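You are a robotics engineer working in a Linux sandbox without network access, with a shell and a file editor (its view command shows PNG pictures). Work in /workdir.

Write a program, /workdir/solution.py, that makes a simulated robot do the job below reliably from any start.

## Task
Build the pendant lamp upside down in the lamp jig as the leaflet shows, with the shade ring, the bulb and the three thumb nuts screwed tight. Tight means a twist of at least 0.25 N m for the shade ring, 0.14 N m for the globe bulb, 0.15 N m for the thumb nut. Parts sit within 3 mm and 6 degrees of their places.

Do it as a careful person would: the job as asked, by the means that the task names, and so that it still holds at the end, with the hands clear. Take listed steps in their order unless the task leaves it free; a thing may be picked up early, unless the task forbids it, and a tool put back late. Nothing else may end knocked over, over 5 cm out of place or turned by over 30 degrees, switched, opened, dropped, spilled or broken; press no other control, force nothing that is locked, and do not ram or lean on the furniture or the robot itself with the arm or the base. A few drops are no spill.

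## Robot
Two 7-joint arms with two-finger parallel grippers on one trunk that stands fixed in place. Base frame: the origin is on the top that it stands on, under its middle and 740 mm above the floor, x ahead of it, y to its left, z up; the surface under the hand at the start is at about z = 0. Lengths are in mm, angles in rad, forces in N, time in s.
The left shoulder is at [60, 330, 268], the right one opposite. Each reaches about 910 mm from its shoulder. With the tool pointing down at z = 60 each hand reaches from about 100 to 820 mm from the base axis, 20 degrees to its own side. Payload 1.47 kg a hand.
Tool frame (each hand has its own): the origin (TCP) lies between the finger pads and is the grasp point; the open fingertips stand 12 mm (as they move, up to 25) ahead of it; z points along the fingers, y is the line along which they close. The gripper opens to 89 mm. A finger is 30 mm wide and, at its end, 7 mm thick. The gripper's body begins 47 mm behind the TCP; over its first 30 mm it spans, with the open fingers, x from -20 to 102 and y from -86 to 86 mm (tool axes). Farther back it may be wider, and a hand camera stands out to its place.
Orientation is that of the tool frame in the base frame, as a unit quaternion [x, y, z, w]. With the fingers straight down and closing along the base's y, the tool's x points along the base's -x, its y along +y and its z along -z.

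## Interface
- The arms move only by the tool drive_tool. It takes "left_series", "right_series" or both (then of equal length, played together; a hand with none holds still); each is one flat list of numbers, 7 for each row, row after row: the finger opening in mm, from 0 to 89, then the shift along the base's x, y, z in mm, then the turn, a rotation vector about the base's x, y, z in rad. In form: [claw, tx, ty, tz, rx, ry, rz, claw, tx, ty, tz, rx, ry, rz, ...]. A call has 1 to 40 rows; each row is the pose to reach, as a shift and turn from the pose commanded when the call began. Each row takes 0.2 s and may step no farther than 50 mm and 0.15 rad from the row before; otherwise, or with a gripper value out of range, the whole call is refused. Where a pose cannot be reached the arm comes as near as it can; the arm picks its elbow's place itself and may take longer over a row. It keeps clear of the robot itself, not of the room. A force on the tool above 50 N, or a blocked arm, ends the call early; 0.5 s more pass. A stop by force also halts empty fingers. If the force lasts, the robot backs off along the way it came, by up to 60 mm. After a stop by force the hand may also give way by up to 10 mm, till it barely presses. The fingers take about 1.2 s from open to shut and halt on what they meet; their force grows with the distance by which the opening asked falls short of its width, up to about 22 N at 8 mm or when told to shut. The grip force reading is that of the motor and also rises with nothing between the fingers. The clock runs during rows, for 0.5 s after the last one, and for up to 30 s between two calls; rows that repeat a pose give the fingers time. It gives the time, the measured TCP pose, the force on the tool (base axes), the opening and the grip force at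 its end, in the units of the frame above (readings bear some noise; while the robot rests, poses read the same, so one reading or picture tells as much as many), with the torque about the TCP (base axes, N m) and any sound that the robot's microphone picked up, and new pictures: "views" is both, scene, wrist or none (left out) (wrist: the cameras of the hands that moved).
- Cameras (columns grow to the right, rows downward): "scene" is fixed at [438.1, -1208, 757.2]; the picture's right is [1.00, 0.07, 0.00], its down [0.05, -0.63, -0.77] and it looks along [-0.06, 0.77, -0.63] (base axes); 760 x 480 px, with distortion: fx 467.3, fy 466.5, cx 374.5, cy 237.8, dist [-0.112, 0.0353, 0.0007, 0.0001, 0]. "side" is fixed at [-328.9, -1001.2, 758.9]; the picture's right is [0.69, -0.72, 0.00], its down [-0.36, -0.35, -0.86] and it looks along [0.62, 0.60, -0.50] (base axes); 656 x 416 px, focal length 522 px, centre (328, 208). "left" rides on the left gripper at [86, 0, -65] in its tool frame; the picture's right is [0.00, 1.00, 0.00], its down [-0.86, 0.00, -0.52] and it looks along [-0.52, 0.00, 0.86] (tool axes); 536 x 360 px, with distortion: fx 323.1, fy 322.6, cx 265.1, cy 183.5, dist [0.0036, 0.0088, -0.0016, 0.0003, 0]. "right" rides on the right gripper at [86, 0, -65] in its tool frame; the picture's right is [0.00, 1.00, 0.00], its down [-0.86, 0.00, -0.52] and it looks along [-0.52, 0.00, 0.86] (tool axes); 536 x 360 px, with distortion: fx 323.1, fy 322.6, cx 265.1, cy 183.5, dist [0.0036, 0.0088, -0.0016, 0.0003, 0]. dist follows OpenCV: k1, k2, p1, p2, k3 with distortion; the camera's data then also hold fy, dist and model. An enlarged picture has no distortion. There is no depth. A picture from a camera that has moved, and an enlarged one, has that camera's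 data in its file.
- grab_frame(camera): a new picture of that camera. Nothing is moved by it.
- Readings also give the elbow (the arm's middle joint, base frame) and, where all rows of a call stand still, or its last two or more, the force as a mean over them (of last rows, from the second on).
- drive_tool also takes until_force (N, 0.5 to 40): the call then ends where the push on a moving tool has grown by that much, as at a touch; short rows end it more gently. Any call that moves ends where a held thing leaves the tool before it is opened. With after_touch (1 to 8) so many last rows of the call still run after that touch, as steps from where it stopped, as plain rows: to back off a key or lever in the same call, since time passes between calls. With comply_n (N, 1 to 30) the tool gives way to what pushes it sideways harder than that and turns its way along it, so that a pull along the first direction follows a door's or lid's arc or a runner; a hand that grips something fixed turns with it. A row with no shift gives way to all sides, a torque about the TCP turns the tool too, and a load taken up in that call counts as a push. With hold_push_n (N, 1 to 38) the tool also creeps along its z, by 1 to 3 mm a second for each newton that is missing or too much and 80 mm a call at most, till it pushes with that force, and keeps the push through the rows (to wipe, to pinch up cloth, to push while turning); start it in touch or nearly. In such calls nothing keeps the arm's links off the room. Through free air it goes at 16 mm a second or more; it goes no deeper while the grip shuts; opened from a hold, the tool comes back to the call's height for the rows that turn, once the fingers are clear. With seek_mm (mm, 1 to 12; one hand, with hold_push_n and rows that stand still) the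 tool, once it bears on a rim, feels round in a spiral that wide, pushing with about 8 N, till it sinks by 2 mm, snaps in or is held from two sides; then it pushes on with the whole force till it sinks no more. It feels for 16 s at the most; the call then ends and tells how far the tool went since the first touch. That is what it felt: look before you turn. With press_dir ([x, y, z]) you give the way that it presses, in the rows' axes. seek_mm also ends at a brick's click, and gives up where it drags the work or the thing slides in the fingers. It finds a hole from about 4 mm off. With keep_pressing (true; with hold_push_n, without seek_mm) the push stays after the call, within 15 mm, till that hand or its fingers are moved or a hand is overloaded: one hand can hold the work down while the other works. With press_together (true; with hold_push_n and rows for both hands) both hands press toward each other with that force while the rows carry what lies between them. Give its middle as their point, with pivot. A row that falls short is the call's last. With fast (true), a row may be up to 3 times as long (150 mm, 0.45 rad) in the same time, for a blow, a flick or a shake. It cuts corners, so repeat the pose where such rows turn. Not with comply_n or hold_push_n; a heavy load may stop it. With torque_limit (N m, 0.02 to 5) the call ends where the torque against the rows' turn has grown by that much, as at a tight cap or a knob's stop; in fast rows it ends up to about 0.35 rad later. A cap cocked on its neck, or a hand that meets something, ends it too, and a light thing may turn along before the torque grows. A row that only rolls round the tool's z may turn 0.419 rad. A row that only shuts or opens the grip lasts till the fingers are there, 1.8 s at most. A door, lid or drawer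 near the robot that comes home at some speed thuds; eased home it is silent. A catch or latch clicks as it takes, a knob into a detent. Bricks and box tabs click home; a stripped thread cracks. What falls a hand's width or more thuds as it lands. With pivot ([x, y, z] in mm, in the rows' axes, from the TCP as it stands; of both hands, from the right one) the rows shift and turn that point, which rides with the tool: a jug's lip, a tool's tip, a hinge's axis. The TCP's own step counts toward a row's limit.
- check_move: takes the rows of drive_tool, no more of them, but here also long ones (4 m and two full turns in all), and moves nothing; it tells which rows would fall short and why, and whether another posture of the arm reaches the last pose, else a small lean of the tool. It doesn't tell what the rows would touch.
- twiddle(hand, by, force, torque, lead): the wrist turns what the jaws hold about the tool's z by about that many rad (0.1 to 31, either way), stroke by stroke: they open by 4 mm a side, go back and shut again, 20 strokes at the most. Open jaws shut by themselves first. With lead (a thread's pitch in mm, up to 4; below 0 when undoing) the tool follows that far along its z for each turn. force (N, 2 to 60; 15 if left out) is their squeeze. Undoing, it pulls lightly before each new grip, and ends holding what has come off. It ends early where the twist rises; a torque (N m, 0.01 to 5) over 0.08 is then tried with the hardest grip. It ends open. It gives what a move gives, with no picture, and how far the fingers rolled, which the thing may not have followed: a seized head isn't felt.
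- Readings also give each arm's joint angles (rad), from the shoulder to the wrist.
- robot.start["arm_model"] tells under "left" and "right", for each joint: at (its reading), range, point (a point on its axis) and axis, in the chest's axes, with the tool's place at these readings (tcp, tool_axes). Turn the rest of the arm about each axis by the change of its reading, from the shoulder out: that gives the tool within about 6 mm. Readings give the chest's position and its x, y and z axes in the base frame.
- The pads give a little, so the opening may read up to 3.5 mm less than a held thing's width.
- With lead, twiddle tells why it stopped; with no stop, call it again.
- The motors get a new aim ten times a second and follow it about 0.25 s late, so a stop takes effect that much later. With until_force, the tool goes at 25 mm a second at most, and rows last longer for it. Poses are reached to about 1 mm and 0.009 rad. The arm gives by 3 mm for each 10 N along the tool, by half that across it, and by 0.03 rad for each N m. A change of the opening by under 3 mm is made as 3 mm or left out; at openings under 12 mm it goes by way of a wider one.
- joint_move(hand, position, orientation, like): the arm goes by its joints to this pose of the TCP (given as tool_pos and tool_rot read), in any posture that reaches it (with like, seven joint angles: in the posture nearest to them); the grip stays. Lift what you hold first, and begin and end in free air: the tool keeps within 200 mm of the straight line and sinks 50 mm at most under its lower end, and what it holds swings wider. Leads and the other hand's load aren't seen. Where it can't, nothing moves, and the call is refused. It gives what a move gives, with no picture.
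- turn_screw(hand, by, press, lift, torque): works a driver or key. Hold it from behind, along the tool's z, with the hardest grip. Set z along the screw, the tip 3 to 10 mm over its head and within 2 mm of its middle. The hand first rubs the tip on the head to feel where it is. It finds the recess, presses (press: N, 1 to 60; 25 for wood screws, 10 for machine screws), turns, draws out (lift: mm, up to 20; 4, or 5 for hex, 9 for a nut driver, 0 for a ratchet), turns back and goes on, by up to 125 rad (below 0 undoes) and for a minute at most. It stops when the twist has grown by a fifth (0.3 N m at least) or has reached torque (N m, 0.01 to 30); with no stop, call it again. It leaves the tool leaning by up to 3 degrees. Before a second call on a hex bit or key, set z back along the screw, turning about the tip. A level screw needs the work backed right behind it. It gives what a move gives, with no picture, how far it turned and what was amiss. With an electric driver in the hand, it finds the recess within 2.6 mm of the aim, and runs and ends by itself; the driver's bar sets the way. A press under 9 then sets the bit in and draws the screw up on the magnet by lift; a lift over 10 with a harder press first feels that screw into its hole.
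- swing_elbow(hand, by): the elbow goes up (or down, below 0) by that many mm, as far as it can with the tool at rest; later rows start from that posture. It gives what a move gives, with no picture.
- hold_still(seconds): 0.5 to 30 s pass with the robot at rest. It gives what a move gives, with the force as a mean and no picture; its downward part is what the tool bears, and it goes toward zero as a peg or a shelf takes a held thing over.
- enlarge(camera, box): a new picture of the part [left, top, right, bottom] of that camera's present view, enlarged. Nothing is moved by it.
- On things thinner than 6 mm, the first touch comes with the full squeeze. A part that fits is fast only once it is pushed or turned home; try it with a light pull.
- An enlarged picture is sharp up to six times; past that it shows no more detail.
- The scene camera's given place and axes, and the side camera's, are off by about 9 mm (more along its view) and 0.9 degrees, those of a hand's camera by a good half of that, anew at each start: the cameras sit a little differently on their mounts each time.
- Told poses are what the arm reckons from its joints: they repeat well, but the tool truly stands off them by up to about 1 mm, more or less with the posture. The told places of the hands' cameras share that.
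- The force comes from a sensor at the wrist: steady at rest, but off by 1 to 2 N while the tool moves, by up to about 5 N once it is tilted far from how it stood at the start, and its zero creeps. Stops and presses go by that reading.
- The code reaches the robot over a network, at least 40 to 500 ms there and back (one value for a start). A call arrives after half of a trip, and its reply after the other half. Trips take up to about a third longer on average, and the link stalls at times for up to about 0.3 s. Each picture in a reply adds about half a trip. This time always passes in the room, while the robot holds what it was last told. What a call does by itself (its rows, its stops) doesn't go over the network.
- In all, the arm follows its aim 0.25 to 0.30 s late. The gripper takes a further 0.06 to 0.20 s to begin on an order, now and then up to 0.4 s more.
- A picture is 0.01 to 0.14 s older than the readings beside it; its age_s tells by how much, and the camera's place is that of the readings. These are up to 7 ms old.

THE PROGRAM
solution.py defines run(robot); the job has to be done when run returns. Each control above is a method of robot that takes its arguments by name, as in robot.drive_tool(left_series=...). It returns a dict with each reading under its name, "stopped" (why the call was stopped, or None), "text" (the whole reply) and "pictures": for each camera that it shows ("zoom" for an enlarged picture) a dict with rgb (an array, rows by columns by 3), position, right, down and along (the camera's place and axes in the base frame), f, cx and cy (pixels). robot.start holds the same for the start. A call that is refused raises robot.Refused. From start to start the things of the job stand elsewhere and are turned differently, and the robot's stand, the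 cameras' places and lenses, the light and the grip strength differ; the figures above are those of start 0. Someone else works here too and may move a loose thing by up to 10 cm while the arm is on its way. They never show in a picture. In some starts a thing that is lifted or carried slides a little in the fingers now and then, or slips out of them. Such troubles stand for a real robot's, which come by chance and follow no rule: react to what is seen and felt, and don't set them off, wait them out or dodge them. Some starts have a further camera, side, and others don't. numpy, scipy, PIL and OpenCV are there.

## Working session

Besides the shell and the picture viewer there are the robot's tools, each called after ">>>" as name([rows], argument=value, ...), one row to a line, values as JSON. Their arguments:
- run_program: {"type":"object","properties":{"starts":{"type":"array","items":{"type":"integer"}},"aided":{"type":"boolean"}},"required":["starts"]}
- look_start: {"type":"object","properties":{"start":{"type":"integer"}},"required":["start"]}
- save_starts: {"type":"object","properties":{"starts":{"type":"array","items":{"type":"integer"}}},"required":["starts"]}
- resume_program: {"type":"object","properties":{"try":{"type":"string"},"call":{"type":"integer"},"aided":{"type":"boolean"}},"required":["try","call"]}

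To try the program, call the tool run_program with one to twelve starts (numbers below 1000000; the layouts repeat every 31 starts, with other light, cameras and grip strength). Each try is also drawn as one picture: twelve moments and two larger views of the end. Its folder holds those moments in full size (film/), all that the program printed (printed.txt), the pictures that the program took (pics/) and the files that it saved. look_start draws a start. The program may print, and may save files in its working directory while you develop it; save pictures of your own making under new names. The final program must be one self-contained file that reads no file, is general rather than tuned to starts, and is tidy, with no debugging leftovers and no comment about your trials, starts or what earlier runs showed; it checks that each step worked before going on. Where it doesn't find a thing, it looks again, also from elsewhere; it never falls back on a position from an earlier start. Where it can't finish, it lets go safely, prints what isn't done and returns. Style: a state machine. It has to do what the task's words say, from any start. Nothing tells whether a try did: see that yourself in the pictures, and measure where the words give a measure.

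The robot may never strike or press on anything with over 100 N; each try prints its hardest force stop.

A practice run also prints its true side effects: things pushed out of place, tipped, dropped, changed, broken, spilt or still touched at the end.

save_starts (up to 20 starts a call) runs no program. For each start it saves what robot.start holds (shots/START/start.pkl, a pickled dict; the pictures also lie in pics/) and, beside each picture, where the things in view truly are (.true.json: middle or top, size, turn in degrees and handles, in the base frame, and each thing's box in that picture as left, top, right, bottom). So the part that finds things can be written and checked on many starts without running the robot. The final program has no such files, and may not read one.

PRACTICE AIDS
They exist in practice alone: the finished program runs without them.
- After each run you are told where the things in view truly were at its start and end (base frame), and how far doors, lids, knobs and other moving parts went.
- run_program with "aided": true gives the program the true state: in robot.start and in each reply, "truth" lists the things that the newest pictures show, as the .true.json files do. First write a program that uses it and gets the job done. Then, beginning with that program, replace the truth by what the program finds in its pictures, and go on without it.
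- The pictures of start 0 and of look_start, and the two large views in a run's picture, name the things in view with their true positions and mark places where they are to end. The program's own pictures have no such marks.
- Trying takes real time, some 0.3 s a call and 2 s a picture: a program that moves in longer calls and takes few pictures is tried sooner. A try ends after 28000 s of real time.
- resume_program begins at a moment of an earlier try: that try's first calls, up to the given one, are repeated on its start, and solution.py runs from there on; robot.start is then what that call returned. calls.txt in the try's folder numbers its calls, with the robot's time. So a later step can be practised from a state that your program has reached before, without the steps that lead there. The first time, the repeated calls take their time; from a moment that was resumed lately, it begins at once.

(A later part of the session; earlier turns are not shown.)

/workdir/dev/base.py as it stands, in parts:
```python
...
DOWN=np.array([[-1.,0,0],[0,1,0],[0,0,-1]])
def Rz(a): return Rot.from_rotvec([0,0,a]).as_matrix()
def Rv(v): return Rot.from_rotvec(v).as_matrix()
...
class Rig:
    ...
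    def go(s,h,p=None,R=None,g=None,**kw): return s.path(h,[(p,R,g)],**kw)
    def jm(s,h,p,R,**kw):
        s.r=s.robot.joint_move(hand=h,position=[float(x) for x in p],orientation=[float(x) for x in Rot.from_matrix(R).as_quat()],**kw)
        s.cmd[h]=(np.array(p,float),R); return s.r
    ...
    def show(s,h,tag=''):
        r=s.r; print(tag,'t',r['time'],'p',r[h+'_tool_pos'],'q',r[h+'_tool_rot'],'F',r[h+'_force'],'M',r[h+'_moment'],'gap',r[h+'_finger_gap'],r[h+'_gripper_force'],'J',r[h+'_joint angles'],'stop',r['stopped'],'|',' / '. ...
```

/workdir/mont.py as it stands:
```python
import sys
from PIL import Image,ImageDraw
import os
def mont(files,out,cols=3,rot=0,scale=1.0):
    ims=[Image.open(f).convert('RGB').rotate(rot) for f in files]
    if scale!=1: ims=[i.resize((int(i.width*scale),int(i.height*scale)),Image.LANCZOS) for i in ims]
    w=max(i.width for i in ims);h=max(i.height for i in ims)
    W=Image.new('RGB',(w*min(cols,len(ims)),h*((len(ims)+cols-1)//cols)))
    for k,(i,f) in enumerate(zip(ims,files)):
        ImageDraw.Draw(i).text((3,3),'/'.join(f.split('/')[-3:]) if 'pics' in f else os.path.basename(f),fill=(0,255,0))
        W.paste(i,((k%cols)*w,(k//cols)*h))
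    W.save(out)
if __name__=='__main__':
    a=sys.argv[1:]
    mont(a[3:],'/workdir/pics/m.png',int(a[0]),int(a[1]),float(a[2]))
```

View /workdir/pics/m1.png

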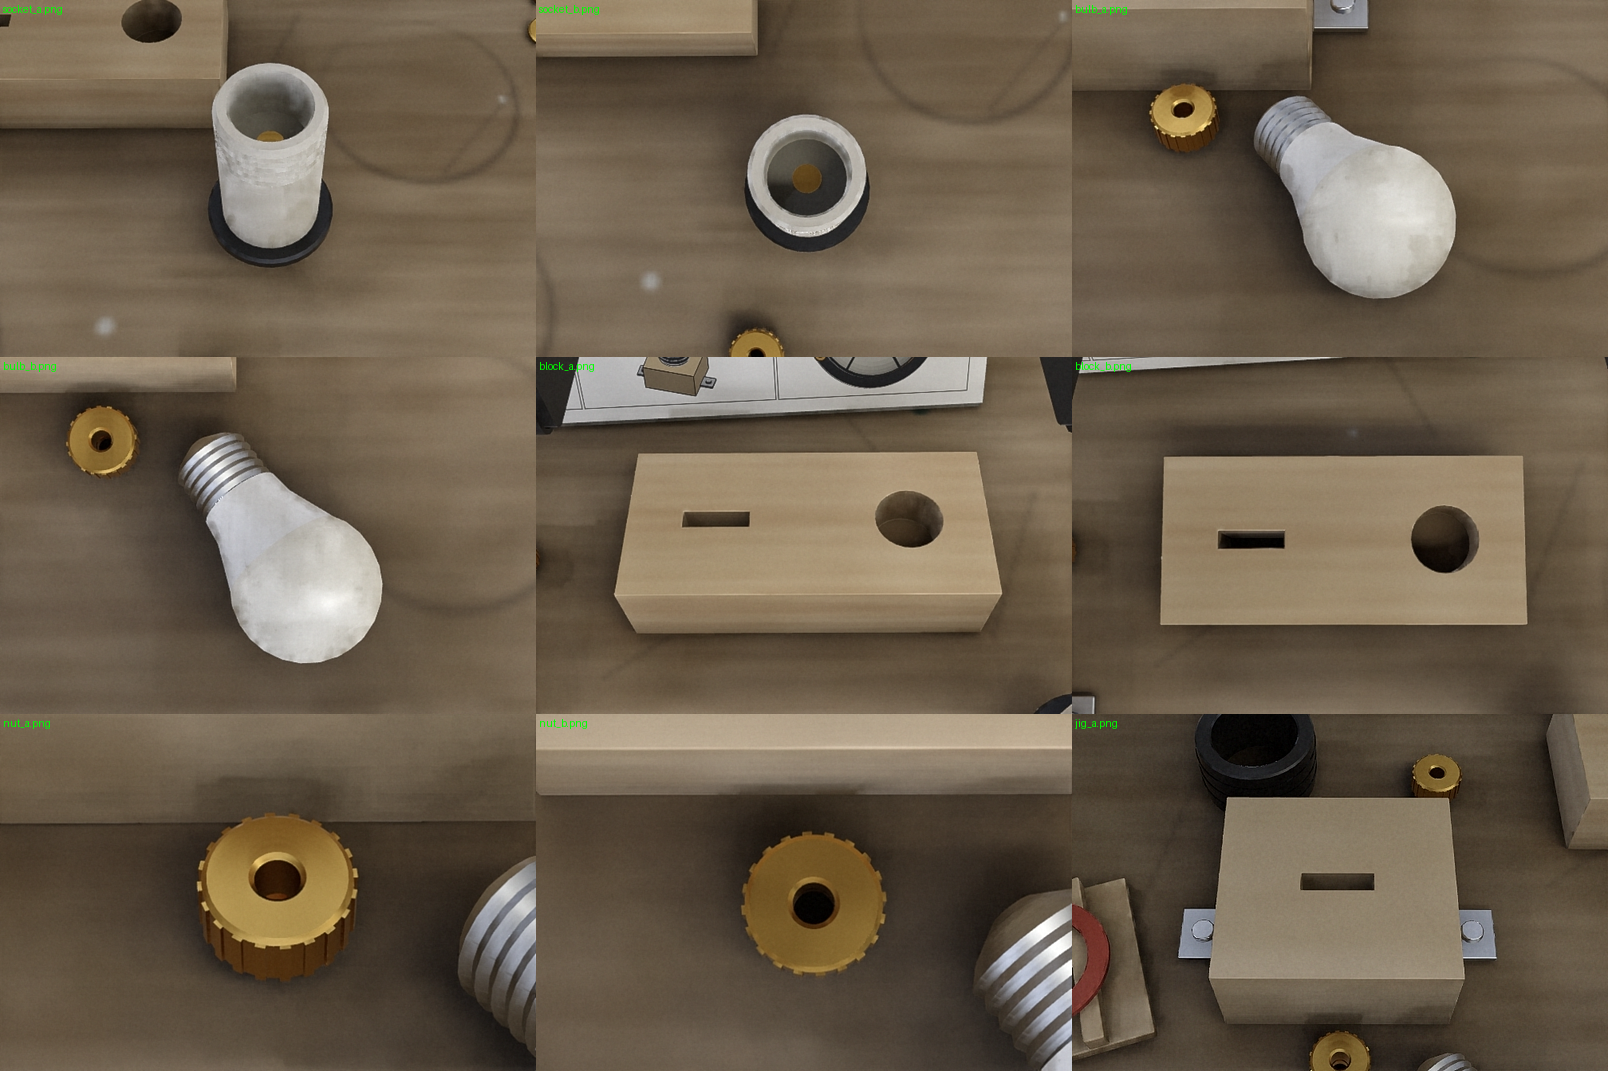

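View /workdir/pics/m.png

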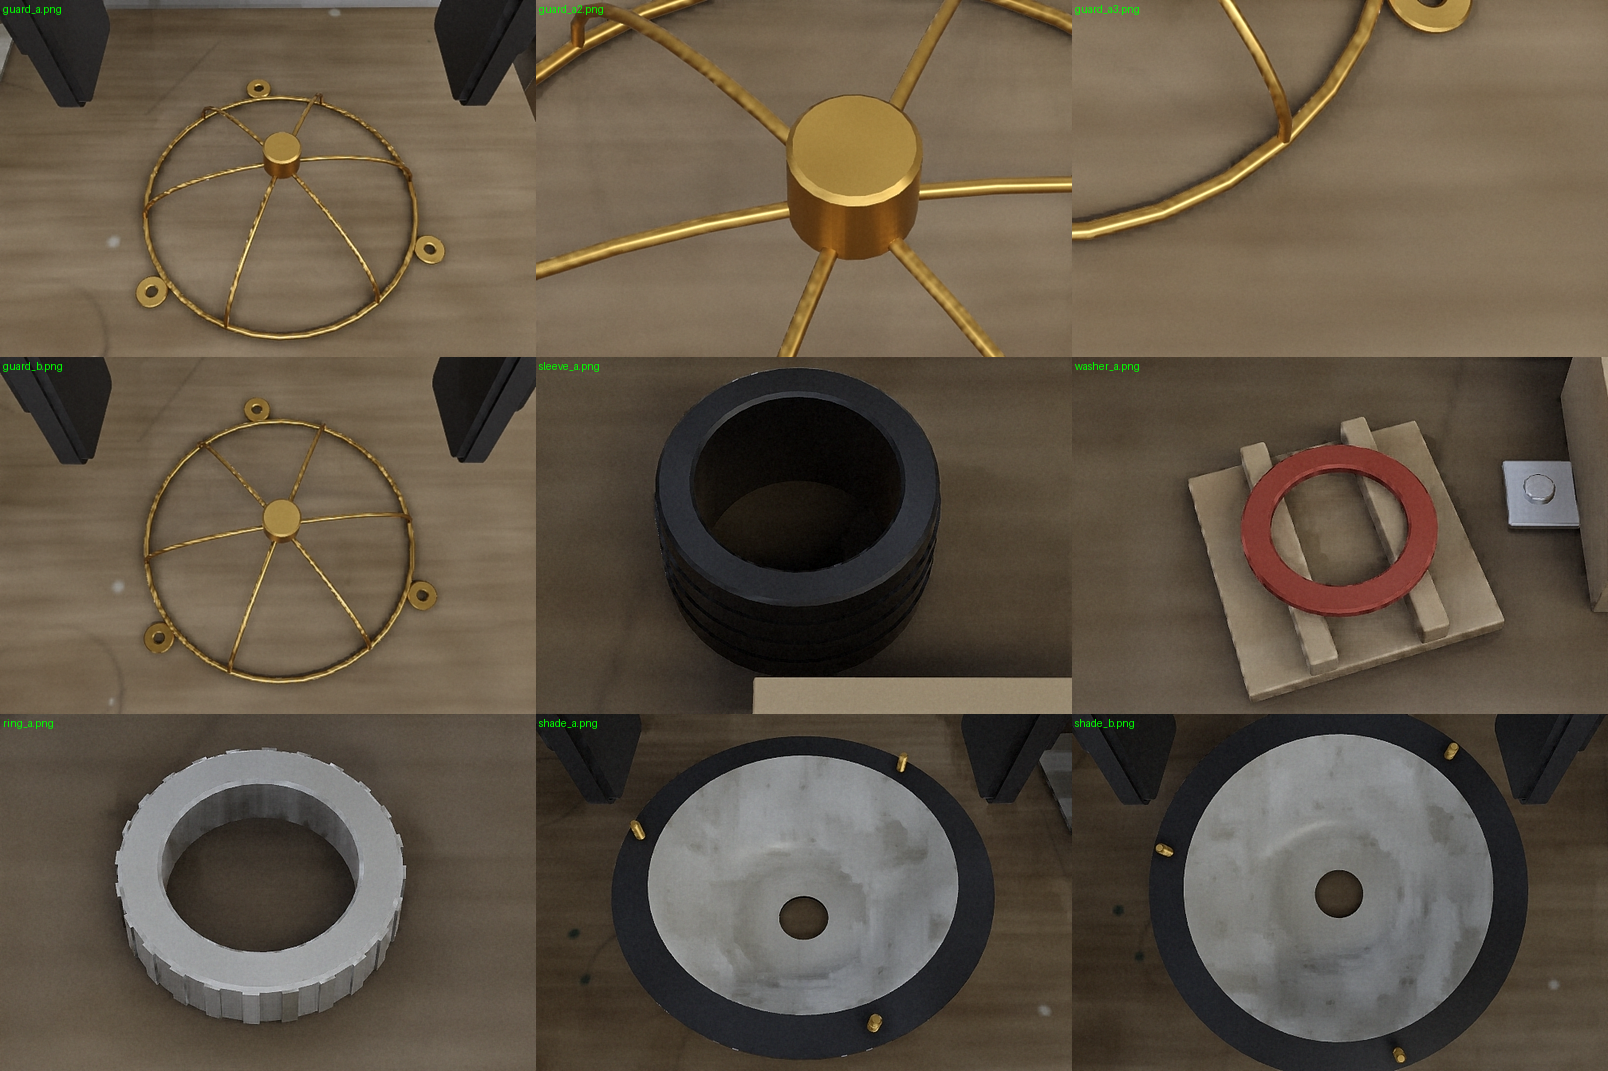

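```bash
cd /workdir; head -12 runs/005_start0/printed.txt | cut -c1-330
cd dev; cat > e2.py <<'E'
def run(robot):
    g=Rig(robot); T=g.truth
    log=[]
    def snap(h,tag):
        r=robot.grab_frame(camera=h); log.append((h,tag,r['pictures'][h],dict((k,v) for k,v in g.r.items() if k not in('pictures',))))
    for h,p,sg in (('left',[340,150,300],1),('right',[340,-380,300],-1)):
        g.go(h,p,DOWN); g.show(h); snap(h,'s0')
        for k in range(1,6):
            g.go(h,p,Rz(sg*k*0.95)@DOWN,astep=0.4); g.show(h); snap(h,'s%d'%k)
        g.go(h,p,Rz(sg*2.4)@DOWN,astep=0.4)
        g.go(h,p,DOWN,astep=0.4)
        g.go(h,np.array(p)+[0,-sg*120,0],Rv([0,0.4,0])@DOWN); g.show(h); snap(h,'t')
        g.go(h,np.array(p)+[-60,0,-80],DOWN); g.show(h); snap(h,'l')
        g.go(h,[330,sg*330,330],DOWN); g.show(h); snap(h,'p')
    pickle.dump((log,robot.start),open('log.pkl','wb'))
    r=robot.check_move(right_series=[80,-200,0,-250,0,0,0]); print({k:v for k,v in r.items()})
    r=robot.check_move(right_series=[80,100,0,-250,0,0,0]); print({k:v for k,v in r.items()})
    r=robot.check_move(right_series=[80,100,0,-250,0,0,1.5]); print({k:v for k,v in r.items()})
    r=robot.check_move(right_series=[80,0,660,0,0,0,0]); print({k:v for k,v in r.items()})
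    print(g.r.keys())
E
cat base.py e2.py > ../solution.py
```

```text
socket_a t 5.1 p [332.5, -406.8, 216.4] q [-0.002, 1.0, -0.001, 0.001] F [0.0, -0.4, 0.0] M [0.06, 0.0, 0.0] gap 88.8 0.2 J [-0.853, -0.752, 0.496, 2.634, 0.354, 1.215, 2.534] stop None | right joints allow a turn about the tool's z of: [1.396, -6.283]
socket_b t 7.1 p [407.4, -407.5, 253.8] q [0.0, 0.975, 0.001, -0.224] F [-0.1, -0.6, -0.3] M [0.08, -0.01, -0.07] gap 88.8 0.1 J [-1.021, -0.033, 0.843, 1.969, -0.054, 1.641, 2.965] stop None | right joints allow a turn about the tool's z of: [0.0, -5.934]
bulb_a t 9.7 p [256.3, -187.5, 185.1] q [-0.001, 1.0, -0.001, -0.001] F [0.1, 0.2, -0.1] M [-0.05, 0.02, 0.0] gap 88.8 0.0 J [-0.525, -1.356, 0.876, 2.735, 0.848, 1.625, 2.923] stop None | right joints allow a turn about the tool's z of: [0.175, -6.283]
bulb_b t 11.8 p [331.3, -187.4, 223.1] q [-0.001, 0.975, 0.0, -0.222] F [-0.3, -0.3, -0.4] M [0.04, -0.03, -0.04] gap 88.8 0.1 J [-1.162, -0.833, 1.201, 2.182, 0.649, 1.836, 2.857] stop None | right joints allow a turn about the tool's z of: [0.873, -6.283]
block_a t 13.9 p [430.3, -310.6, 184.4] q [-0.001, 1.0, 0.0, 0.001] F [0.1, -0.5, 0.1] M [0.05, 0.02, 0.0] gap 88.8 0.1 J [-1.299, -0.836, 1.159, 2.402, 0.794, 1.271, 2.545] stop None | right joints allow a turn about the tool's z of: [0.698, -6.109]
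block_b t 16.0 p [505.6, -310.4, 221.8] q [-0.002, 0.975, 0.001, -0.224] F [-0.2, -0.6, -0.5] M [0.07, -0.01, -0.07] gap 88.8 0.1 J [-2.136, -0.733, 1.798, 1.607, 0.541, 1.806, 2.71] stop None | right joints allow a turn about the tool's z of: [0.698, -6.109]
nut_a t 18.8 p [290.3, -131.4, 174.1] q [0.0, 1.0, 0.0, 0.002] F [0.9, 0.0, 0.6] M [-0.01, 0.13, -0.01] gap 88.8 0.1 J [-0.586, -1.213, 1.051, 2.594, 0.951, 1.51, 3.025] stop None | right joints allow a turn about the tool's z of: [0.0, -6.283]
nut_b t 20.9 p [364.8, -131.1, 210.9] q [-0.001, 0.975, -0.002, -0.223] F [0.0, -1.0, -0.6] M [0.13, 0.04, -0.09] gap 88.8 0.0 J [-1.328, -0.923, 1.367, 2.0, 0.798, 1.906, 2.908] stop None | right joints allow a turn about the tool's z of: [0.524, -6.283]
guard_a t 24.8 p [500.9, -631.6, 225.0] q [0.002, 1.0, -0.001, -0.001] F [0.0, 0.3, -0.3] M [-0.05, -0.01, -0.01] gap 88.8 0.0 J [-2.656, -0.644, 1.756, 1.742, 0.653, 1.321, 2.103] stop None | right joints allow a turn about the tool's z of: [1.222, -5.411]
off 28.9550379452563 time: 26.9
left_tool_pos: [350.6, 328.8, 350.6]
left_tool_rot: [0.0, 1.0, 0.0, 0.001]
```

>>> run_program(starts=[0,9,4])

```text
start 0: the program ran to its end; ended at 35 s after 44 calls; force stops 0; side effects: none; picture: runs/006_start0/film.png
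truly, at the start (base frame, mm): lamp socket middle [387.0, -407.0, 51.0], turned -43.0 degrees; neck sleeve middle [492.0, -92.0, 16.0], turned -145.0 degrees; brass collar middle [132.0, -182.0, 6.0], turned -63.0 degrees; dome shade middle [530.0, 261.0, 47.0], turned -130.0 degrees; heat washer middle [384.0, -11.0, 17.0], turned -72.0 degrees; wire guard middle [572.0, -631.0, 34.0], turned 39.0 degrees; shade ring middle [241.0, 95.0, 7.0], turned -123.0 degrees; globe bulb middle [311.0, -187.0, 20.0], turned 36.0 degrees; thumb nut middle [345.0, -131.0, 8.0], turned 23.0 degrees; thumb nut middle [319.0, -385.0, 8.0], turned 21.0 degrees; thumb nut middle [483.0, -176.0, 8.0], turned 51.0 degrees; socket block middle [485.0, -310.0, 19.0], turned -90.0 degrees; washer rest middle [384.0, -11.0, 8.0], turned -72.0 degrees; lamp leaflet middle [663.0, -188.0, 133.0], turned -87.0 degrees
truly, at the end (base frame, mm): lamp socket middle [387.0, -407.0, 51.0], turned -43.0 degrees; neck sleeve middle [492.0, -92.0, 16.0], turned -145.0 degrees; brass collar middle [132.0, -182.0, 6.0], turned -63.0 degrees; dome shade middle [530.0, 261.0, 47.0], turned -130.0 degrees; heat washer middle [384.0, -11.0, 17.0], turned -72.0 degrees; wire guard middle [572.0, -631.0, 34.0], turned 39.0 degrees; shade ring middle [241.0, 95.0, 7.0], turned -123.0 degrees; globe bulb middle [311.0, -187.0, 20.0], turned 36.0 degrees; thumb nut middle [345.0, -131.0, 8.0], turned 23.0 degrees; thumb nut middle [319.0, -385.0, 8.0], turned 21.0 degrees; thumb nut middle [483.0, -176.0, 8.0], turned 51.0 degrees; socket block middle [485.0, -310.0, 19.0], turned -90.0 degrees; lamp leaflet middle [663.0, -188.0, 133.0], turned -87.0 degrees
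 0.1 J [-2.567, -1.902, 0.382, 2.194, 0.963, 2.695, 3.061] stop None | right hand out of reach, approached as far as the arm can: row 1 (row 1: the arm would meet the robot's body; short by 0.0 mm and 0.314 rad) / right joints allow a turn about the tool's z of: [0.0, -6.283]
 t 31.2 p [339.4, -260.3, 300.5] q [0.979, -0.045, -0.199, 0.012] F [-0.4, -0.2, -0.3] M [0.03, -0.05, -0.04] gap 88.8 0.1 J [-1.44, -1.051, 1.011, 2.046, 0.595, 2.08, -0.56] stop None | right joints allow a turn about the tool's z of: [3.142, -3.142]
 t 32.7 p [279.6, -380.1, 220.4] q [0.999, -0.045, 0.0, 0.0] F [-0.4, -0.7, 0.0] M [0.08, -0.06, 0.0] gap 88.8 0.0 J [-1.276, -1.304, 0.712, 2.705, 0.684, 1.641, -0.906] stop None | right joints allow a turn about the tool's z of: [2.793, -4.363]
 t 34.2 p [329.3, -330.4, 330.6] q [0.999, -0.046, 0.0, 0.0] F [0.1, -0.9, -0.4] M [0.13, 0.02, -0.01] gap 88.8 0.1 J [-1.34, -1.168, 0.674, 2.29, 0.639, 1.857, -0.738] stop None | right joints allow a turn about the tool's z of: [4.363, -4.887]
{'stopped': None, 'text': "right hand would fall short: row 1 (row 1: the arm would meet the robot's body; short by 89.0 mm and 0.0 rad; no clear posture reaches the last pose from here)", 'right hand would fall short': "row 1 (row 1: the arm would meet the robot's body; short by 89.0 mm and 0.0 rad; no clear posture reaches the last pose from here)", 'pictures': {}}
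{'stopped': None, 'text': 'every row is in reach', 'every row is in reach': '', 'pictures': {}}
{'stopped': None, 'text': 'every row is in reach', 'every row is in reach': '', 'pictures': {}}
{'stopped': None, 'text': 'right hand would fall short: row 1 (row 1: the arm is stretched; short by 83.0 mm and 0.0 rad; no clear posture reaches the last pose from here; it does with the tool turned by [0.524, -0.052, 0.0] rad about the base axes)', 'right hand would fall short': 'row 1 (row 1: the arm is stretched; short by 83.0 mm and 0.0 rad; no clear posture reaches the last pose from here; it does with the tool turned by [0.524, -0.052, 0.0] rad about the base axes)', 'pictures': {}}
dict_keys(['stopped', 'text', 'time', 'left_tool_pos', 'left_tool_rot', 'left_force', 'left_moment', 'left_finger_gap', 'left_gripper_force', 'left_joint angles', 'left_elbow', 'right_tool_pos', 'right_tool_rot', 'right_force', 'right_moment', 'right_finger_gap', 'right_gripper_force', 'right_joint angles', 'right_elbow', "right joints allow a turn about the tool's z of", 'chest position', 'chest axes', 'pictures'])

start 9: the program ran to its end; ended at 36 s after 44 calls; force stops 0; side effects: none; picture: runs/006_start9/film.png
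truly, at the start (base frame, mm): lamp socket middle [555.0, -184.0, 31.0], turned 100.0 degrees; neck sleeve middle [483.0, -71.0, 16.0], turned 90.0 degrees; brass collar middle [158.0, 38.0, 6.0], turned 61.0 degrees; dome shade middle [475.0, 240.0, 47.0], turned -171.0 degrees; heat washer middle [380.0, 40.0, 17.0], turned -102.0 degrees; wire guard middle [383.0, -489.0, 34.0], turned 82.0 degrees; shade ring middle [331.0, -90.0, 7.0], turned 11.0 degrees; globe bulb middle [266.0, -363.0, 20.0], turned -82.0 degrees; thumb nut middle [368.0, -267.0, 8.0], turned 44.0 degrees; thumb nut middle [229.0, -53.0, 8.0], turned 144.0 degrees; thumb nut middle [245.0, -108.0, 8.0], turned 63.0 degrees; washer rest middle [380.0, 40.0, 8.0], turned -102.0 degrees; lamp leaflet middle [679.0, -127.0, 133.0], turned -89.0 degrees; socket block middle [475.0, -263.0, 19.0], turned -85.0 degrees
truly, at the end (base frame, mm): lamp socket middle [555.0, -184.0, 31.0], turned 100.0 degrees; neck sleeve middle [483.0, -71.0, 16.0], turned 90.0 degrees; brass collar middle [158.0, 38.0, 6.0], turned 61.0 degrees; dome shade middle [475.0, 240.0, 47.0], turned -171.0 degrees; heat washer middle [380.0, 40.0, 17.0], turned -102.0 degrees; wire guard middle [383.0, -489.0, 34.0], turned 82.0 degrees; shade ring middle [331.0, -90.0, 7.0], turned 11.0 degrees; globe bulb middle [266.0, -363.0, 20.0], turned -82.0 degrees; thumb nut middle [368.0, -267.0, 8.0], turned 44.0 degrees; thumb nut middle [229.0, -53.0, 8.0], turned 144.0 degrees; thumb nut middle [245.0, -108.0, 8.0], turned 63.0 degrees; socket block middle [475.0, -263.0, 19.0], turned -85.0 degrees; washer rest middle [380.0, 40.0, 8.0], turned -102.0 degrees
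4, 2.192, 0.963, 2.697, 3.06] stop None | right hand out of reach, approached as far as the arm can: row 1 (row 1: the arm would meet the robot's body; short by 0.0 mm and 0.314 rad) / right joints allow a turn about the tool's z of: [0.0, -6.283]
 t 32.3 p [339.3, -259.8, 299.7] q [0.979, -0.044, -0.197, 0.012] F [0.0, -0.1, 0.0] M [0.0, 0.03, 0.0] gap 88.7 0.1 J [-1.438, -1.054, 1.011, 2.049, 0.599, 2.079, -0.562] stop None | right joints allow a turn about the tool's z of: [3.142, -3.142]
 t 33.8 p [280.2, -379.6, 219.3] q [0.999, -0.047, 0.0, -0.004] F [0.1, -0.2, -0.1] M [0.03, 0.02, 0.01] gap 88.7 0.1 J [-1.279, -1.3, 0.714, 2.707, 0.689, 1.641, -0.904] stop None | right joints allow a turn about the tool's z of: [2.793, -4.363]
 t 35.2 p [329.7, -330.3, 330.2] q [0.999, -0.048, -0.001, -0.001] F [0.0, -0.2, -0.1] M [0.04, 0.01, 0.01] gap 88.7 0.0 J [-1.342, -1.164, 0.674, 2.288, 0.641, 1.859, -0.735] stop None | right joints allow a turn about the tool's z of: [4.363, -4.887]
{'stopped': None, 'text': "right hand would fall short: row 1 (row 1: the arm would meet the robot's body; short by 87.0 mm and 0.0 rad; no clear posture reaches the last pose from here)", 'right hand would fall short': "row 1 (row 1: the arm would meet the robot's body; short by 87.0 mm and 0.0 rad; no clear posture reaches the last pose from here)", 'pictures': {}}
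{'stopped': None, 'text': 'every row is in reach', 'every row is in reach': '', 'pictures': {}}
{'stopped': None, 'text': 'every row is in reach', 'every row is in reach': '', 'pictures': {}}
{'stopped': None, 'text': 'right hand would fall short: row 1 (row 1: the arm would meet the other arm; short by 80.0 mm and 0.0 rad; no clear posture reaches the last pose from here; it does with the tool turned by [0.524, -0.052, 0.0] rad about the base axes)', 'right hand would fall short': 'row 1 (row 1: the arm would meet the other arm; short by 80.0 mm and 0.0 rad; no clear posture reaches the last pose from here; it does with the tool turned by [0.524, -0.052, 0.0] rad about the base axes)', 'pictures': {}}
dict_keys(['stopped', 'text', 'time', 'left_tool_pos', 'left_tool_rot', 'left_force', 'left_moment', 'left_finger_gap', 'left_gripper_force', 'left_joint angles', 'left_elbow', 'right_tool_pos', 'right_tool_rot', 'right_force', 'right_moment', 'right_finger_gap', 'right_gripper_force', 'right_joint angles', 'right_elbow', "right joints allow a turn about the tool's z of", 'chest position', 'chest axes', 'pictures'])

start 4: the program crashed; ended at 30 s after 23 calls; force stops 1, the hardest at 53 N; side effects: none; picture: runs/006_start4/film.png
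truly, at the start (base frame, mm): lamp socket middle [166.0, 77.0, 51.0], turned -134.0 degrees; neck sleeve middle [247.0, 484.0, 16.0], turned 7.0 degrees; brass collar middle [152.0, 259.0, 6.0], turned -151.0 degrees; dome shade middle [424.0, 696.0, 47.0], turned 17.0 degrees; heat washer middle [420.0, 408.0, 17.0], turned -94.0 degrees; wire guard middle [424.0, -212.0, 34.0], turned 106.0 degrees; shade ring middle [518.0, 270.0, 7.0], turned -172.0 degrees; globe bulb middle [256.0, 228.0, 20.0], turned 5.0 degrees; thumb nut middle [341.0, 217.0, 8.0], turned -95.0 degrees; thumb nut middle [343.0, 279.0, 8.0], turned -155.0 degrees; thumb nut middle [553.0, 94.0, 8.0], turned -100.0 degrees; socket block middle [485.0, 90.0, 19.0], turned -90.0 degrees; washer rest middle [420.0, 408.0, 8.0], turned -94.0 degrees; lamp leaflet middle [678.0, 255.0, 133.0], turned -90.0 degrees
truly, at the end (base frame, mm): lamp socket middle [166.0, 77.0, 51.0], turned -134.0 degrees; neck sleeve middle [247.0, 484.0, 16.0], turned 7.0 degrees; brass collar middle [152.0, 259.0, 6.0], turned -151.0 degrees; dome shade middle [424.0, 696.0, 47.0], turned 17.0 degrees; heat washer middle [420.0, 408.0, 17.0], turned -94.0 degrees; wire guard middle [424.0, -212.0, 34.0], turned 106.0 degrees; shade ring middle [518.0, 270.0, 7.0], turned -172.0 degrees; globe bulb middle [256.0, 228.0, 20.0], turned 5.0 degrees; thumb nut middle [341.0, 217.0, 8.0], turned -95.0 degrees; thumb nut middle [343.0, 279.0, 8.0], turned -155.0 degrees; thumb nut middle [553.0, 94.0, 8.0], turned -100.0 degrees; washer rest middle [420.0, 408.0, 8.0], turned -94.0 degrees; socket block middle [485.0, 90.0, 19.0], turned -90.0 degrees; lamp leaflet middle [678.0, 255.0, 133.0], turned -90.0 degrees
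 other arm; short by 19.0 mm and 0.07 rad) / left joints allow a turn about the tool's z of: [2.094, -5.061] / stops so far: 1, the hardest at 53 N / stopped in row 4 (right hand): the force on the tool passed its limit at 53 N (the readings are from after the stop) (hand on the other arm); the commanded pose is now the measured one
 t 21.9 p [279.5, 151.1, 220.3] q [-0.004, 1.0, 0.001, 0.015] F [0.1, 0.2, 0.2] M [-0.01, 0.02, 0.0] gap 88.7 0.1 J [0.51, -0.689, 0.166, 2.655, 0.094, 1.15, -2.534] stop None | left joints allow a turn about the tool's z of: [1.92, -5.585] / stops so far: 1, the hardest at 53 N
 t 24.6 p [329.7, 331.1, 330.7] q [-0.003, 1.0, 0.0, 0.015] F [0.1, 0.1, -0.1] M [0.0, 0.01, 0.0] gap 88.7 0.1 J [0.442, -0.789, -0.288, 2.37, -0.209, 1.511, -2.892] stop None | left joints allow a turn about the tool's z of: [1.571, -6.283] / stops so far: 1, the hardest at 53 N
off 33.450560533420045 time: 28.4
left_tool_pos: [329.5, 330.4, 330.5]
left_tool_rot: [-0.004, 1.0, 0.001, 0.015]
left_force: [0.1, -0.1, 0.1]
left_moment: [0.02, 0.01, 0.0]
left_finger_gap: 88.7
left_gripper_force: 0.1
left_joint angles: [0.442, -0.789, -0.284, 2.372, -0.209, 1.511, -2.89]
left_elbow: [-89.9, 417.0, 510.
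 t 28.4 p [358.7, -407.7, 298.6] q [-0.024, 0.999, 0.035, -0.005] F [0.0, 0.1, -0.1] M [-0.02, 0.01, 0.0] gap 88.7 0.1 J [0.588, -0.75, -0.642, 2.328, -0.353, 1.466, -3.061] stop None | right joints allow a turn about the tool's z of: [6.283, -1.047] / stops so far: 1, the hardest at 53 N
Traceback (most recent call last):
  File "solution.py", line 60, in run
    g.go(h,p,Rz(sg*k*0.95)@DOWN,astep=0.4); g.show(h); snap(h,'s%d'%k)
    ~~~~^^^^^^^^^^^^^^^^^^^^^^^^^^^^^^^^^^
  File "solution.py", line 36, in go
    def go(s,h,p=None,R=None,g=None,**kw): return s.path(h,[(p,R,g)],**kw)
                                                  ~~~~~~^^^^^^^^^^^^^^^^^^
  File "solution.py", line 28, in path
    s.r=s.robot.drive_tool(**{h+'_series':rows},**kw)
        ~~~~~~~~~~~~~~~~~~^^^^^^^^^^^^^^^^^^^^^^^^^^^
Refused: row 1 steps farther than a row can; nothing moved
```

```bash
cd /workdir; grep ' J ' runs/006_start0/printed.txt | sed 's/F \[.*J/J/' | cut -c1-300; stat -c '%y %n' runs/006*/calls.txt runs/006*/log.pkl runs/006*/solution.py runs/006*/film.png; head -20 runs/006_start0/calls.txt
```

```text
 t 1.8 p [339.3, 150.0, 299.5] q [-0.001, 1.0, -0.001, 0.001] J [0.433, -0.508, 0.11, 2.309, 0.056, 1.335, -2.623] stop None | left joints allow a turn about the tool's z of: [0.524, -6.283]
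 t 3.2 p [339.9, 149.8, 300.3] q [-0.457, 0.889, 0.0, 0.001] J [0.255, -0.52, 0.253, 2.3, 0.126, 1.347, -1.745] stop None | left joints allow a turn about the tool's z of: [1.571, -5.236]
 t 4.5 p [339.9, 149.4, 299.7] q [0.815, -0.579, -0.002, 0.0] J [0.038, -0.553, 0.419, 2.295, 0.218, 1.368, -0.881] stop None | left joints allow a turn about the tool's z of: [2.443, -4.363]
 t 5.8 p [340.3, 149.2, 299.6] q [0.99, -0.144, -0.001, -0.001] J [-0.187, -0.62, 0.581, 2.288, 0.326, 1.403, -0.044] stop None | left joints allow a turn about the tool's z of: [3.316, -3.316]
 t 7.1 p [340.3, 149.5, 300.1] q [0.945, 0.326, 0.0, -0.001] J [-0.419, -0.726, 0.723, 2.274, 0.456, 1.47, 0.777] stop None | left joints allow a turn about the tool's z of: [4.363, -2.443]
 t 8.4 p [339.7, 149.2, 299.5] q [0.693, 0.721, 0.0, -0.001] J [-0.653, -0.89, 0.829, 2.257, 0.609, 1.58, 1.564] stop None | left joints allow a turn about the tool's z of: [5.236, -1.571]
 t 14.6 p [339.7, 30.7, 299.8] q [-0.001, 0.98, 0.0, -0.197] J [0.518, 0.014, 0.152, 1.806, 0.243, 1.635, -2.491] stop None | left joints allow a turn about the tool's z of: [0.524, -5.411]
 t 16.9 p [280.5, 149.5, 220.9] q [0.0, 1.0, -0.002, -0.003] J [0.489, -0.66, 0.166, 2.628, 0.117, 1.171, -2.567] stop None | left joints allow a turn about the tool's z of: [1.92, -5.585]
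 t 18.8 p [329.9, 329.9, 330.4] q [0.001, 1.0, -0.003, 0.0] J [0.452, -0.764, -0.298, 2.351, -0.201, 1.531, -2.901] stop None | left joints allow a turn about the tool's z of: [1.571, -6.283]
 t 20.5 p [339.8, -380.1, 300.1] q [-0.002, 1.0, -0.001, 0.002] J [-0.852, -0.791, 0.471, 2.409, 0.33, 1.468, 2.595] stop None | right joints allow a turn about the tool's z of: [1.571, -6.283]
 t 22.0 p [340.1, -380.0, 300.0] q [0.459, 0.889, -0.002, 0.003] J [-1.562, -1.22, 0.754, 2.344, 0.724, 1.817, 3.063] stop None | right joints allow a turn about the tool's z of: [0.698, -6.283]
 t 23.3 p [339.7, -380.2, 300.5] q [0.752, 0.659, 0.0, 0.003] J [-2.567, -1.904, 0.379, 2.196, 0.963, 2.695, 3.061] stop None | right hand out of reach, approached as far as the arm can: row 3 (row 3: the arm would meet the robot's body; short by 0.0 mm and 0.192 rad) / right joints allow a turn abo
 t 24.2 p [339.7, -380.1, 300.5] q [0.752, 0.66, 0.001, 0.001] J [-2.567, -1.902, 0.382, 2.194, 0.963, 2.695, 3.061] stop None | right hand out of reach, approached as far as the arm can: row 1 (row 1: the arm would meet the robot's body; short by 0.0 mm and 0.314 rad) / right joints allow a turn ab
 t 25.1 p [339.7, -380.1, 300.4] q [0.752, 0.66, 0.001, 0.001] J [-2.567, -1.902, 0.382, 2.194, 0.963, 2.695, 3.061] stop None | right hand out of reach, approached as far as the arm can: row 1 (row 1: the arm would meet the robot's body; short by 0.0 mm and 0.314 rad) / right joints allow a turn ab
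 t 26.0 p [339.7, -380.1, 300.4] q [0.752, 0.66, 0.001, 0.001] J [-2.567, -1.902, 0.382, 2.194, 0.963, 2.695, 3.061] stop None | right hand out of reach, approached as far as the arm can: row 1 (row 1: the arm would meet the robot's body; short by 0.0 mm and 0.314 rad) / right joints allow a turn ab
 t 31.2 p [339.4, -260.3, 300.5] q [0.979, -0.045, -0.199, 0.012] J [-1.44, -1.051, 1.011, 2.046, 0.595, 2.08, -0.56] stop None | right joints allow a turn about the tool's z of: [3.142, -3.142]
 t 32.7 p [279.6, -380.1, 220.4] q [0.999, -0.045, 0.0, 0.0] J [-1.276, -1.304, 0.712, 2.705, 0.684, 1.641, -0.906] stop None | right joints allow a turn about the tool's z of: [2.793, -4.363]
 t 34.2 p [329.3, -330.4, 330.6] q [0.999, -0.046, 0.0, 0.0] J [-1.34, -1.168, 0.674, 2.29, 0.639, 1.857, -0.738] stop None | right joints allow a turn about the tool's z of: [4.363, -4.887]
1970-01-01 00:00:00.000000000 +0000 runs/006_start0/calls.txt
1970-01-01 00:00:00.000000000 +0000 runs/006_start4/calls.txt
1970-01-01 00:00:00.000000000 +0000 runs/006_start9/calls.txt
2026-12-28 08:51:29.127986778 +0000 runs/006_start0/log.pkl
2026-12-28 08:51:38.815987241 +0000 runs/006_start9/log.pkl
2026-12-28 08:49:28.141601195 +0000 runs/006_start0/solution.py
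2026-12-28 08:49:26.735761500 +0000 runs/006_start4/solution.py
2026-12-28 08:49:29.881108757 +0000 runs/006_start9/solution.py
1970-01-01 00:00:00.000000000 +0000 runs/006_start0/film.png
1970-01-01 00:00:00.000000000 +0000 runs/006_start4/film.png
1970-01-01 00:00:00.000000000 +0000 runs/006_start9/film.png
1 1.8 s drive_tool
2 1.8 s grab_frame
3 3.2 s drive_tool
4 3.2 s grab_frame
5 4.5 s drive_tool
6 4.6 s grab_frame
7 5.8 s drive_tool
8 5.9 s grab_frame
9 7.1 s drive_tool
10 7.2 s grab_frame
11 8.4 s drive_tool
12 8.5 s grab_frame
13 10.3 s drive_tool
14 12.3 s drive_tool
15 14.6 s drive_tool
16 14.7 s grab_frame
17 16.9 s drive_tool
18 17.0 s grab_frame
19 18.8 s drive_tool
20 18.9 s grab_frame
```

```bash
cd /workdir/dev; cat > t_kin.py <<'E'
import pickle,numpy as np,glob
from scipy.spatial.transform import Rotation as Rot
np.set_printoptions(precision=3,suppress=True,linewidth=200)
def fk(m,q,chest):
    T=np.eye(4);pts=[];ax=[]
    for i in range(7):
        a=np.array(m['axis'][i]);a/=np.linalg.norm(a);p=np.array(m['point'][i])
        pts.append(T[:3,:3]@p+T[:3,3]+chest);ax.append(T[:3,:3]@a)
        R=Rot.from_rotvec(a*(q[i]-m['at'][i])).as_matrix()
        A=np.eye(4);A[:3,:3]=R;A[:3,3]=p-R@p;T=T@A
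    return T[:3,:3]@m['tcp']+T[:3,3]+chest,T[:3,:3]@np.array(m['tool_axes']).T,np.array(pts),np.array(ax)
log,st=pickle.load(open('../runs/006_start0/log.pkl','rb'))
for h,tag,pic,r in log:
    p,R,pts,ax=fk(st['arm_model'][h],r[h+'_joint angles'],np.array(st['chest position']))
    Rt=Rot.from_quat(r[h+'_tool_rot']).as_matrix()
    C=np.c_[pic['right'],pic['down'],pic['along']]
    print(h,tag,p-r[h+'_tool_pos'],Rot.from_matrix(R@Rt.T).as_rotvec(),pts[3]-r[h+'_elbow'],Rt.T@(pic['position']-r[h+'_tool_pos']),Rt.T@C[:,2])
for h in ('left','right'):
    p,R,pts,ax=fk(st['arm_model'][h],np.zeros(7),np.array(st['chest position']));print(p,R,pts,ax,sep='\n')
A=[]
for f in glob.glob('../shots/*/start.pkl'):
    r=pickle.load(open(f,'rb'))
    for h in ('left','right'):
        pic=r['pictures'][h];Rt=np.array(r['arm_model'][h]['tool_axes']).T
        A.append(np.r_[Rt.T@(pic['position']-r[h+'_tool_pos']),Rt.T@pic['along'],Rt.T@pic['right'],pic['f'],pic['cx'],pic['cy'],pic['dist'][0],r[h+'_elbow'][1]])
A=np.array(A);np.set_printoptions(precision=5);print(A.mean(0),A.std(0),A[::2,-1].max(),sep='\n')
E
python3 t_kin.py
```

```text
left s0 [ 0.187  0.239 -0.419] [-0.001 -0.     0.   ] [-0.428  0.467  0.269] [ 85.671  -0.258 -64.671] [-0.518 -0.001  0.856]
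left s1 [ 0.011 -0.476  0.276] [-0.    -0.001 -0.001] [-0.638 -0.192 -0.689] [ 85.884  -0.856 -64.852] [-0.518 -0.     0.856]
left s2 [ 0.048  0.239 -0.351] [ 0.001 -0.001 -0.001] [ 0.25  -0.121 -0.498] [ 86.515  -0.436 -64.884] [-0.517 -0.002  0.856]
left s3 [-0.344  0.289 -0.315] [ 0.002 -0.001 -0.002] [ 0.137 -0.397 -0.154] [ 86.794   0.027 -65.197] [-0.516 -0.002  0.857]
left s4 [-0.415  0.178 -0.487] [-0.     0.002 -0.001] [0.188 0.129 0.228] [ 86.651   0.385 -65.044] [-0.518 -0.001  0.856]
left s5 [-0.122  0.451 -0.574] [-0.  0. -0.] [ 0.461 -0.594 -0.146] [ 86.433   0.628 -65.076] [-0.518 -0.001  0.856]
left t [0.761 0.129 0.062] [-0.002 -0.     0.002] [0.685 0.298 0.149] [ 85.597  -0.058 -65.078] [-0.518 -0.001  0.855]
left l [0.244 0.108 0.185] [-0.    -0.001 -0.   ] [-0.573  0.543  0.194] [ 85.691  -0.161 -64.887] [-0.518 -0.001  0.855]
left p [ 0.002  0.285 -0.073] [ 0.002 -0.001  0.001] [-0.032 -0.215  0.272] [ 85.799  -0.56  -64.798] [-0.519  0.001  0.855]
right s0 [-0.374  0.054 -0.398] [-0.     0.001  0.   ] [ 0.339 -0.197  0.187] [ 84.642   0.01  -64.839] [-0.516 -0.001  0.856]
right s1 [-0.065 -0.241 -0.132] [-0.     0.002 -0.   ] [ 0.617  0.597 -0.701] [ 85.5     1.021 -64.115] [-0.517 -0.001  0.856]
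right s2 [-0.228  0.058 -0.391] [ 0.  0. -0.] [0.414 0.066 0.169] [ 86.57    1.605 -64.336] [-0.517 -0.001  0.856]
right s3 [-0.008 -0.345 -0.411] [-0.001  0.001 -0.002] [ 0.56  -0.314 -0.4  ] [ 86.708   1.442 -64.18 ] [-0.518 -0.001  0.855]
right s4 [-0.008 -0.345 -0.311] [-0.001  0.001 -0.002] [ 0.56  -0.314 -0.4  ] [ 86.708   1.442 -64.18 ] [-0.518 -0.001  0.855]
right s5 [-0.008 -0.345 -0.311] [-0.001  0.001 -0.002] [ 0.56  -0.314 -0.4  ] [ 86.708   1.442 -64.18 ] [-0.518 -0.001  0.855]
right t [-0.058 -0.488 -0.231] [-0.003 -0.001 -0.001] [-0.294  0.279 -0.471] [ 87.403  -0.557 -64.83 ] [-0.516 -0.002  0.856]
right l [0.181 0.398 0.068] [0.    0.    0.001] [-0.389  0.558 -0.551] [ 87.874   0.2   -64.4  ] [-0.516 -0.004  0.857]
right p [-0.099  0.407 -0.625] [-0.002  0.002  0.001] [-0.116  0.331 -0.636] [ 87.729  -0.464 -64.   ] [-0.517 -0.001  0.856]
[ -41.054  330.038 1150.267]
[[-1. -0.  0.]
 [ 0. -1.  0.]
 [ 0.  0.  1.]]
[[  60.     330.     267.9  ]
 [  60.     330.     267.9  ]
 [  59.999  330.027  560.949]
 [ 112.466  330.007  560.904]
 [  34.98   330.025  903.435]
 [  34.98   330.025  903.435]
 [ -41.036  330.041 1000.467]]
[[ 0.  0. -1.]
 [ 0.  1.  0.]
 [-0.  0. -1.]
 [ 0.  1.  0.]
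 [-0.  0. -1.]
 [ 0.  1. -0.]
 [-0. -0. -1.]]
[ -41.154 -329.937 1150.344]
[[-1.  0. -0.]
 [-0. -1. -0.]
 [-0. -0.  1.]]
[[  60.    -330.     267.9  ]
 [  60.    -330.     267.9  ]
 [  60.005 -329.969  560.963]
 [ 112.426 -329.964  560.975]
 [  34.87  -330.016  903.477]
 [  34.87  -330.016  903.477]
 [ -41.184 -329.981 1000.544]]
[[ 0.  0.  1.]
 [ 0.  1.  0.]
 [-0.  0.  1.]
 [-0.  1.  0.]
 [-0. -0.  1.]
 [ 0.  1.  0.]
 [-0. -0.  1.]]
[ 86.25161   0.17055 -64.55513  -0.51725  -0.00016   0.85583   0.0001    1.        0.00023 323.1     265.1     183.5       0.0036    0.15882]
[  1.05932   0.81486   0.74674   0.0007    0.00084   0.00043   0.00096   0.        0.00088   0.        0.        0.        0.      305.57077]
412.1
```

```bash
cd /workdir; python3 mont.py 3 0 0.9 $(ls runs/006_start9/pics/*left.png | tail -9)
```

```text
(no output)
```

View /workdir/pics/m.png

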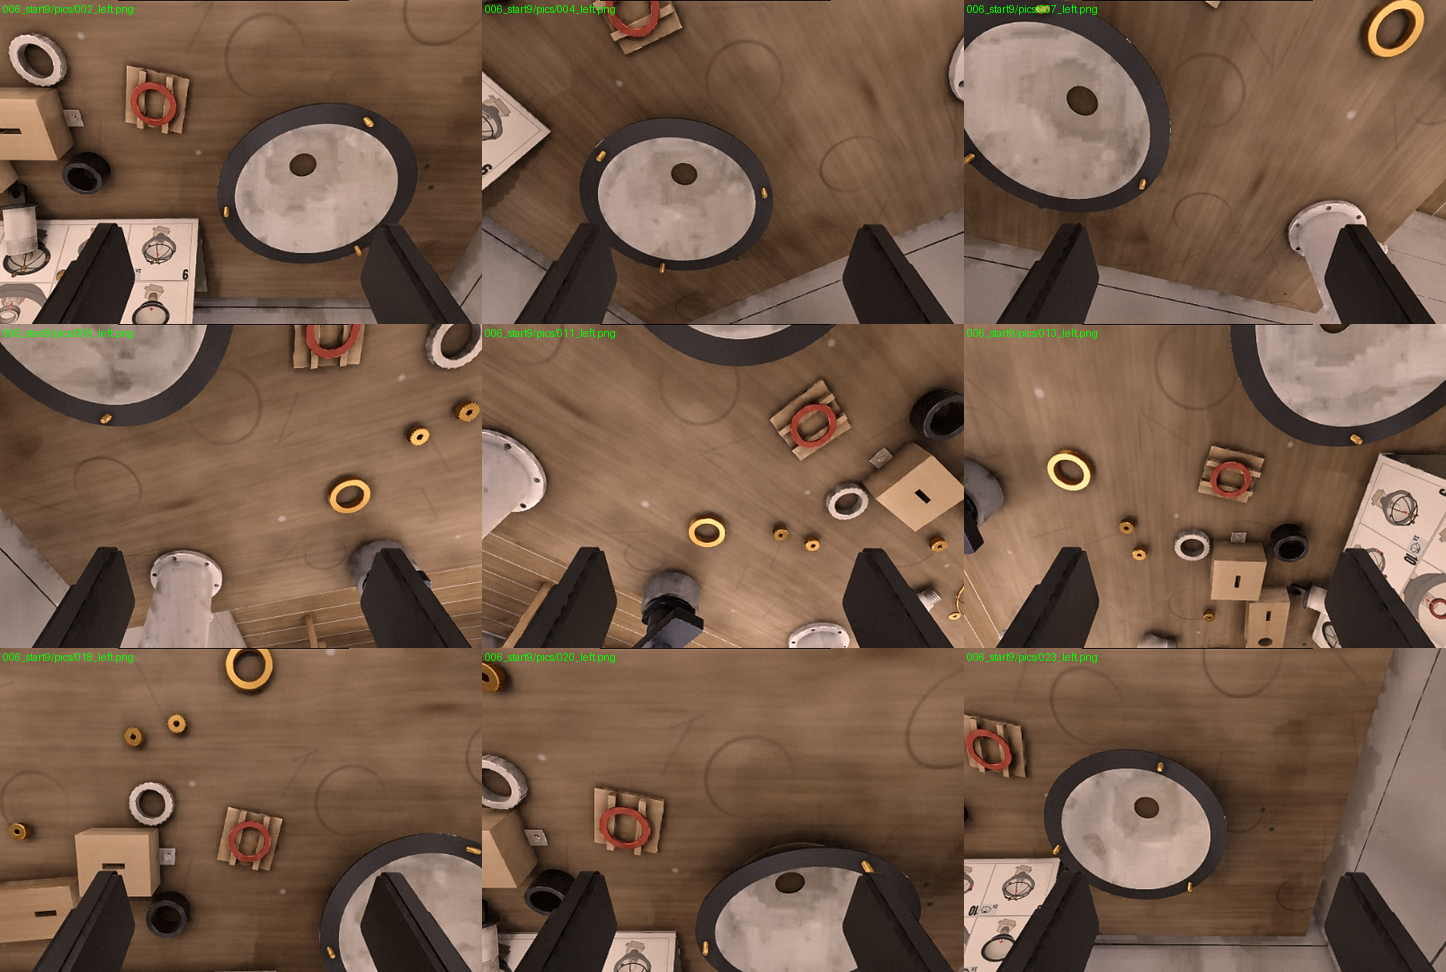

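```bash
cd /workdir/dev; cat > kin0.py <<'E'
class Chain:
    def __init__(self, model, chest, chest_axes):
        self.limits = np.array(model['range'])
        axes = np.array(model['axis']) @ chest_axes
        self.axes = axes / np.linalg.norm(axes, axis=1, keepdims=True)
        self.points = np.array(model['point']) @ chest_axes + chest
        self.tcp = np.array(model['tcp']) @ chest_axes + chest
        self.tool = Rot.from_matrix((np.array(model['tool_axes']) @ chest_axes).T).as_matrix()
        self.zero = np.array(model['at'])
        self.cross = np.array([np.cross(a, np.eye(3)).T for a in self.axes])

    def forward(self, q):
        q = np.atleast_2d(q) - self.zero
        R = np.tile(np.eye(3), (len(q), 1, 1))
        t = np.zeros((len(q), 3))
        points, axes = [], []
        for i, K in enumerate(self.cross):
            points.append(R @ self.points[i] + t)
            axes.append(R @ self.axes[i])
            a = q[:, i, None, None]
            R = R @ (np.eye(3) + np.sin(a) * K + (1 - np.cos(a)) * (K @ K))
            t = points[-1] - R @ self.points[i]
        return R @ self.tcp + t, R @ self.tool, np.stack(points, 1), np.stack(axes, 1)
E
cat > e3.py <<'E'
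def run(robot):
    g=Rig(robot); T=g.truth; st=robot.start
    ch={h:Chain(st['arm_model'][h],np.array(st['chest position']),np.array(st['chest axes'])) for h in('left','right')}
    log=[]
    def snap(h,tag,box=None,cam=None):
        cam=cam or h
        r=robot.grab_frame(camera=cam) if box is None else robot.enlarge(camera=cam,box=box)
        log.append((h,tag,r['pictures'][cam if box is None else 'zoom'],dict((k,v) for k,v in g.r.items() if k not in('pictures',))))
    ly=T['lamp leaflet'][0]['centre'][1]
    g.go('right',[330,-480,330],DOWN)
    for h,sg in (('left',1),('right',-1)):
        p=np.array([450,ly+sg*100,300])
        g.go(h,p,Rz(sg*0.5)@DOWN); g.show(h)
        q0=np.array(g.r[h+'_joint angles'])
        for d in (-0.7,0,0.6,1.2,1.8):
            q=q0.copy(); q[6]+=sg*d
            P,R,_,_=ch[h].forward(q)
            g.jm(h,P[0],R[0],like=[float(x) for x in q]); g.show(h,str(q)); snap(h,'spin')
        g.go(h,p,Rz(sg*0.3)@DOWN)
        for dp,rv in (([0,-sg*140,0],[0,0,0]),([-90,-sg*80,-70],[0,0,0]),([40,-sg*100,0],[0,0.3,0]),([-70,-sg*100,-20],[0,-0.4,0]),([0,-sg*60,0],[-sg*0.35,0,0])):
            g.go(h,p+dp,Rv(rv)@Rz(sg*0.2)@DOWN); snap(h,'move')
        g.go(h,[330,sg*400,330],DOWN)
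    pickle.dump((log,robot.start),open('log.pkl','wb'))
E
cat base.py kin0.py e3.py > ../solution.py
```

```text
(no output)
```

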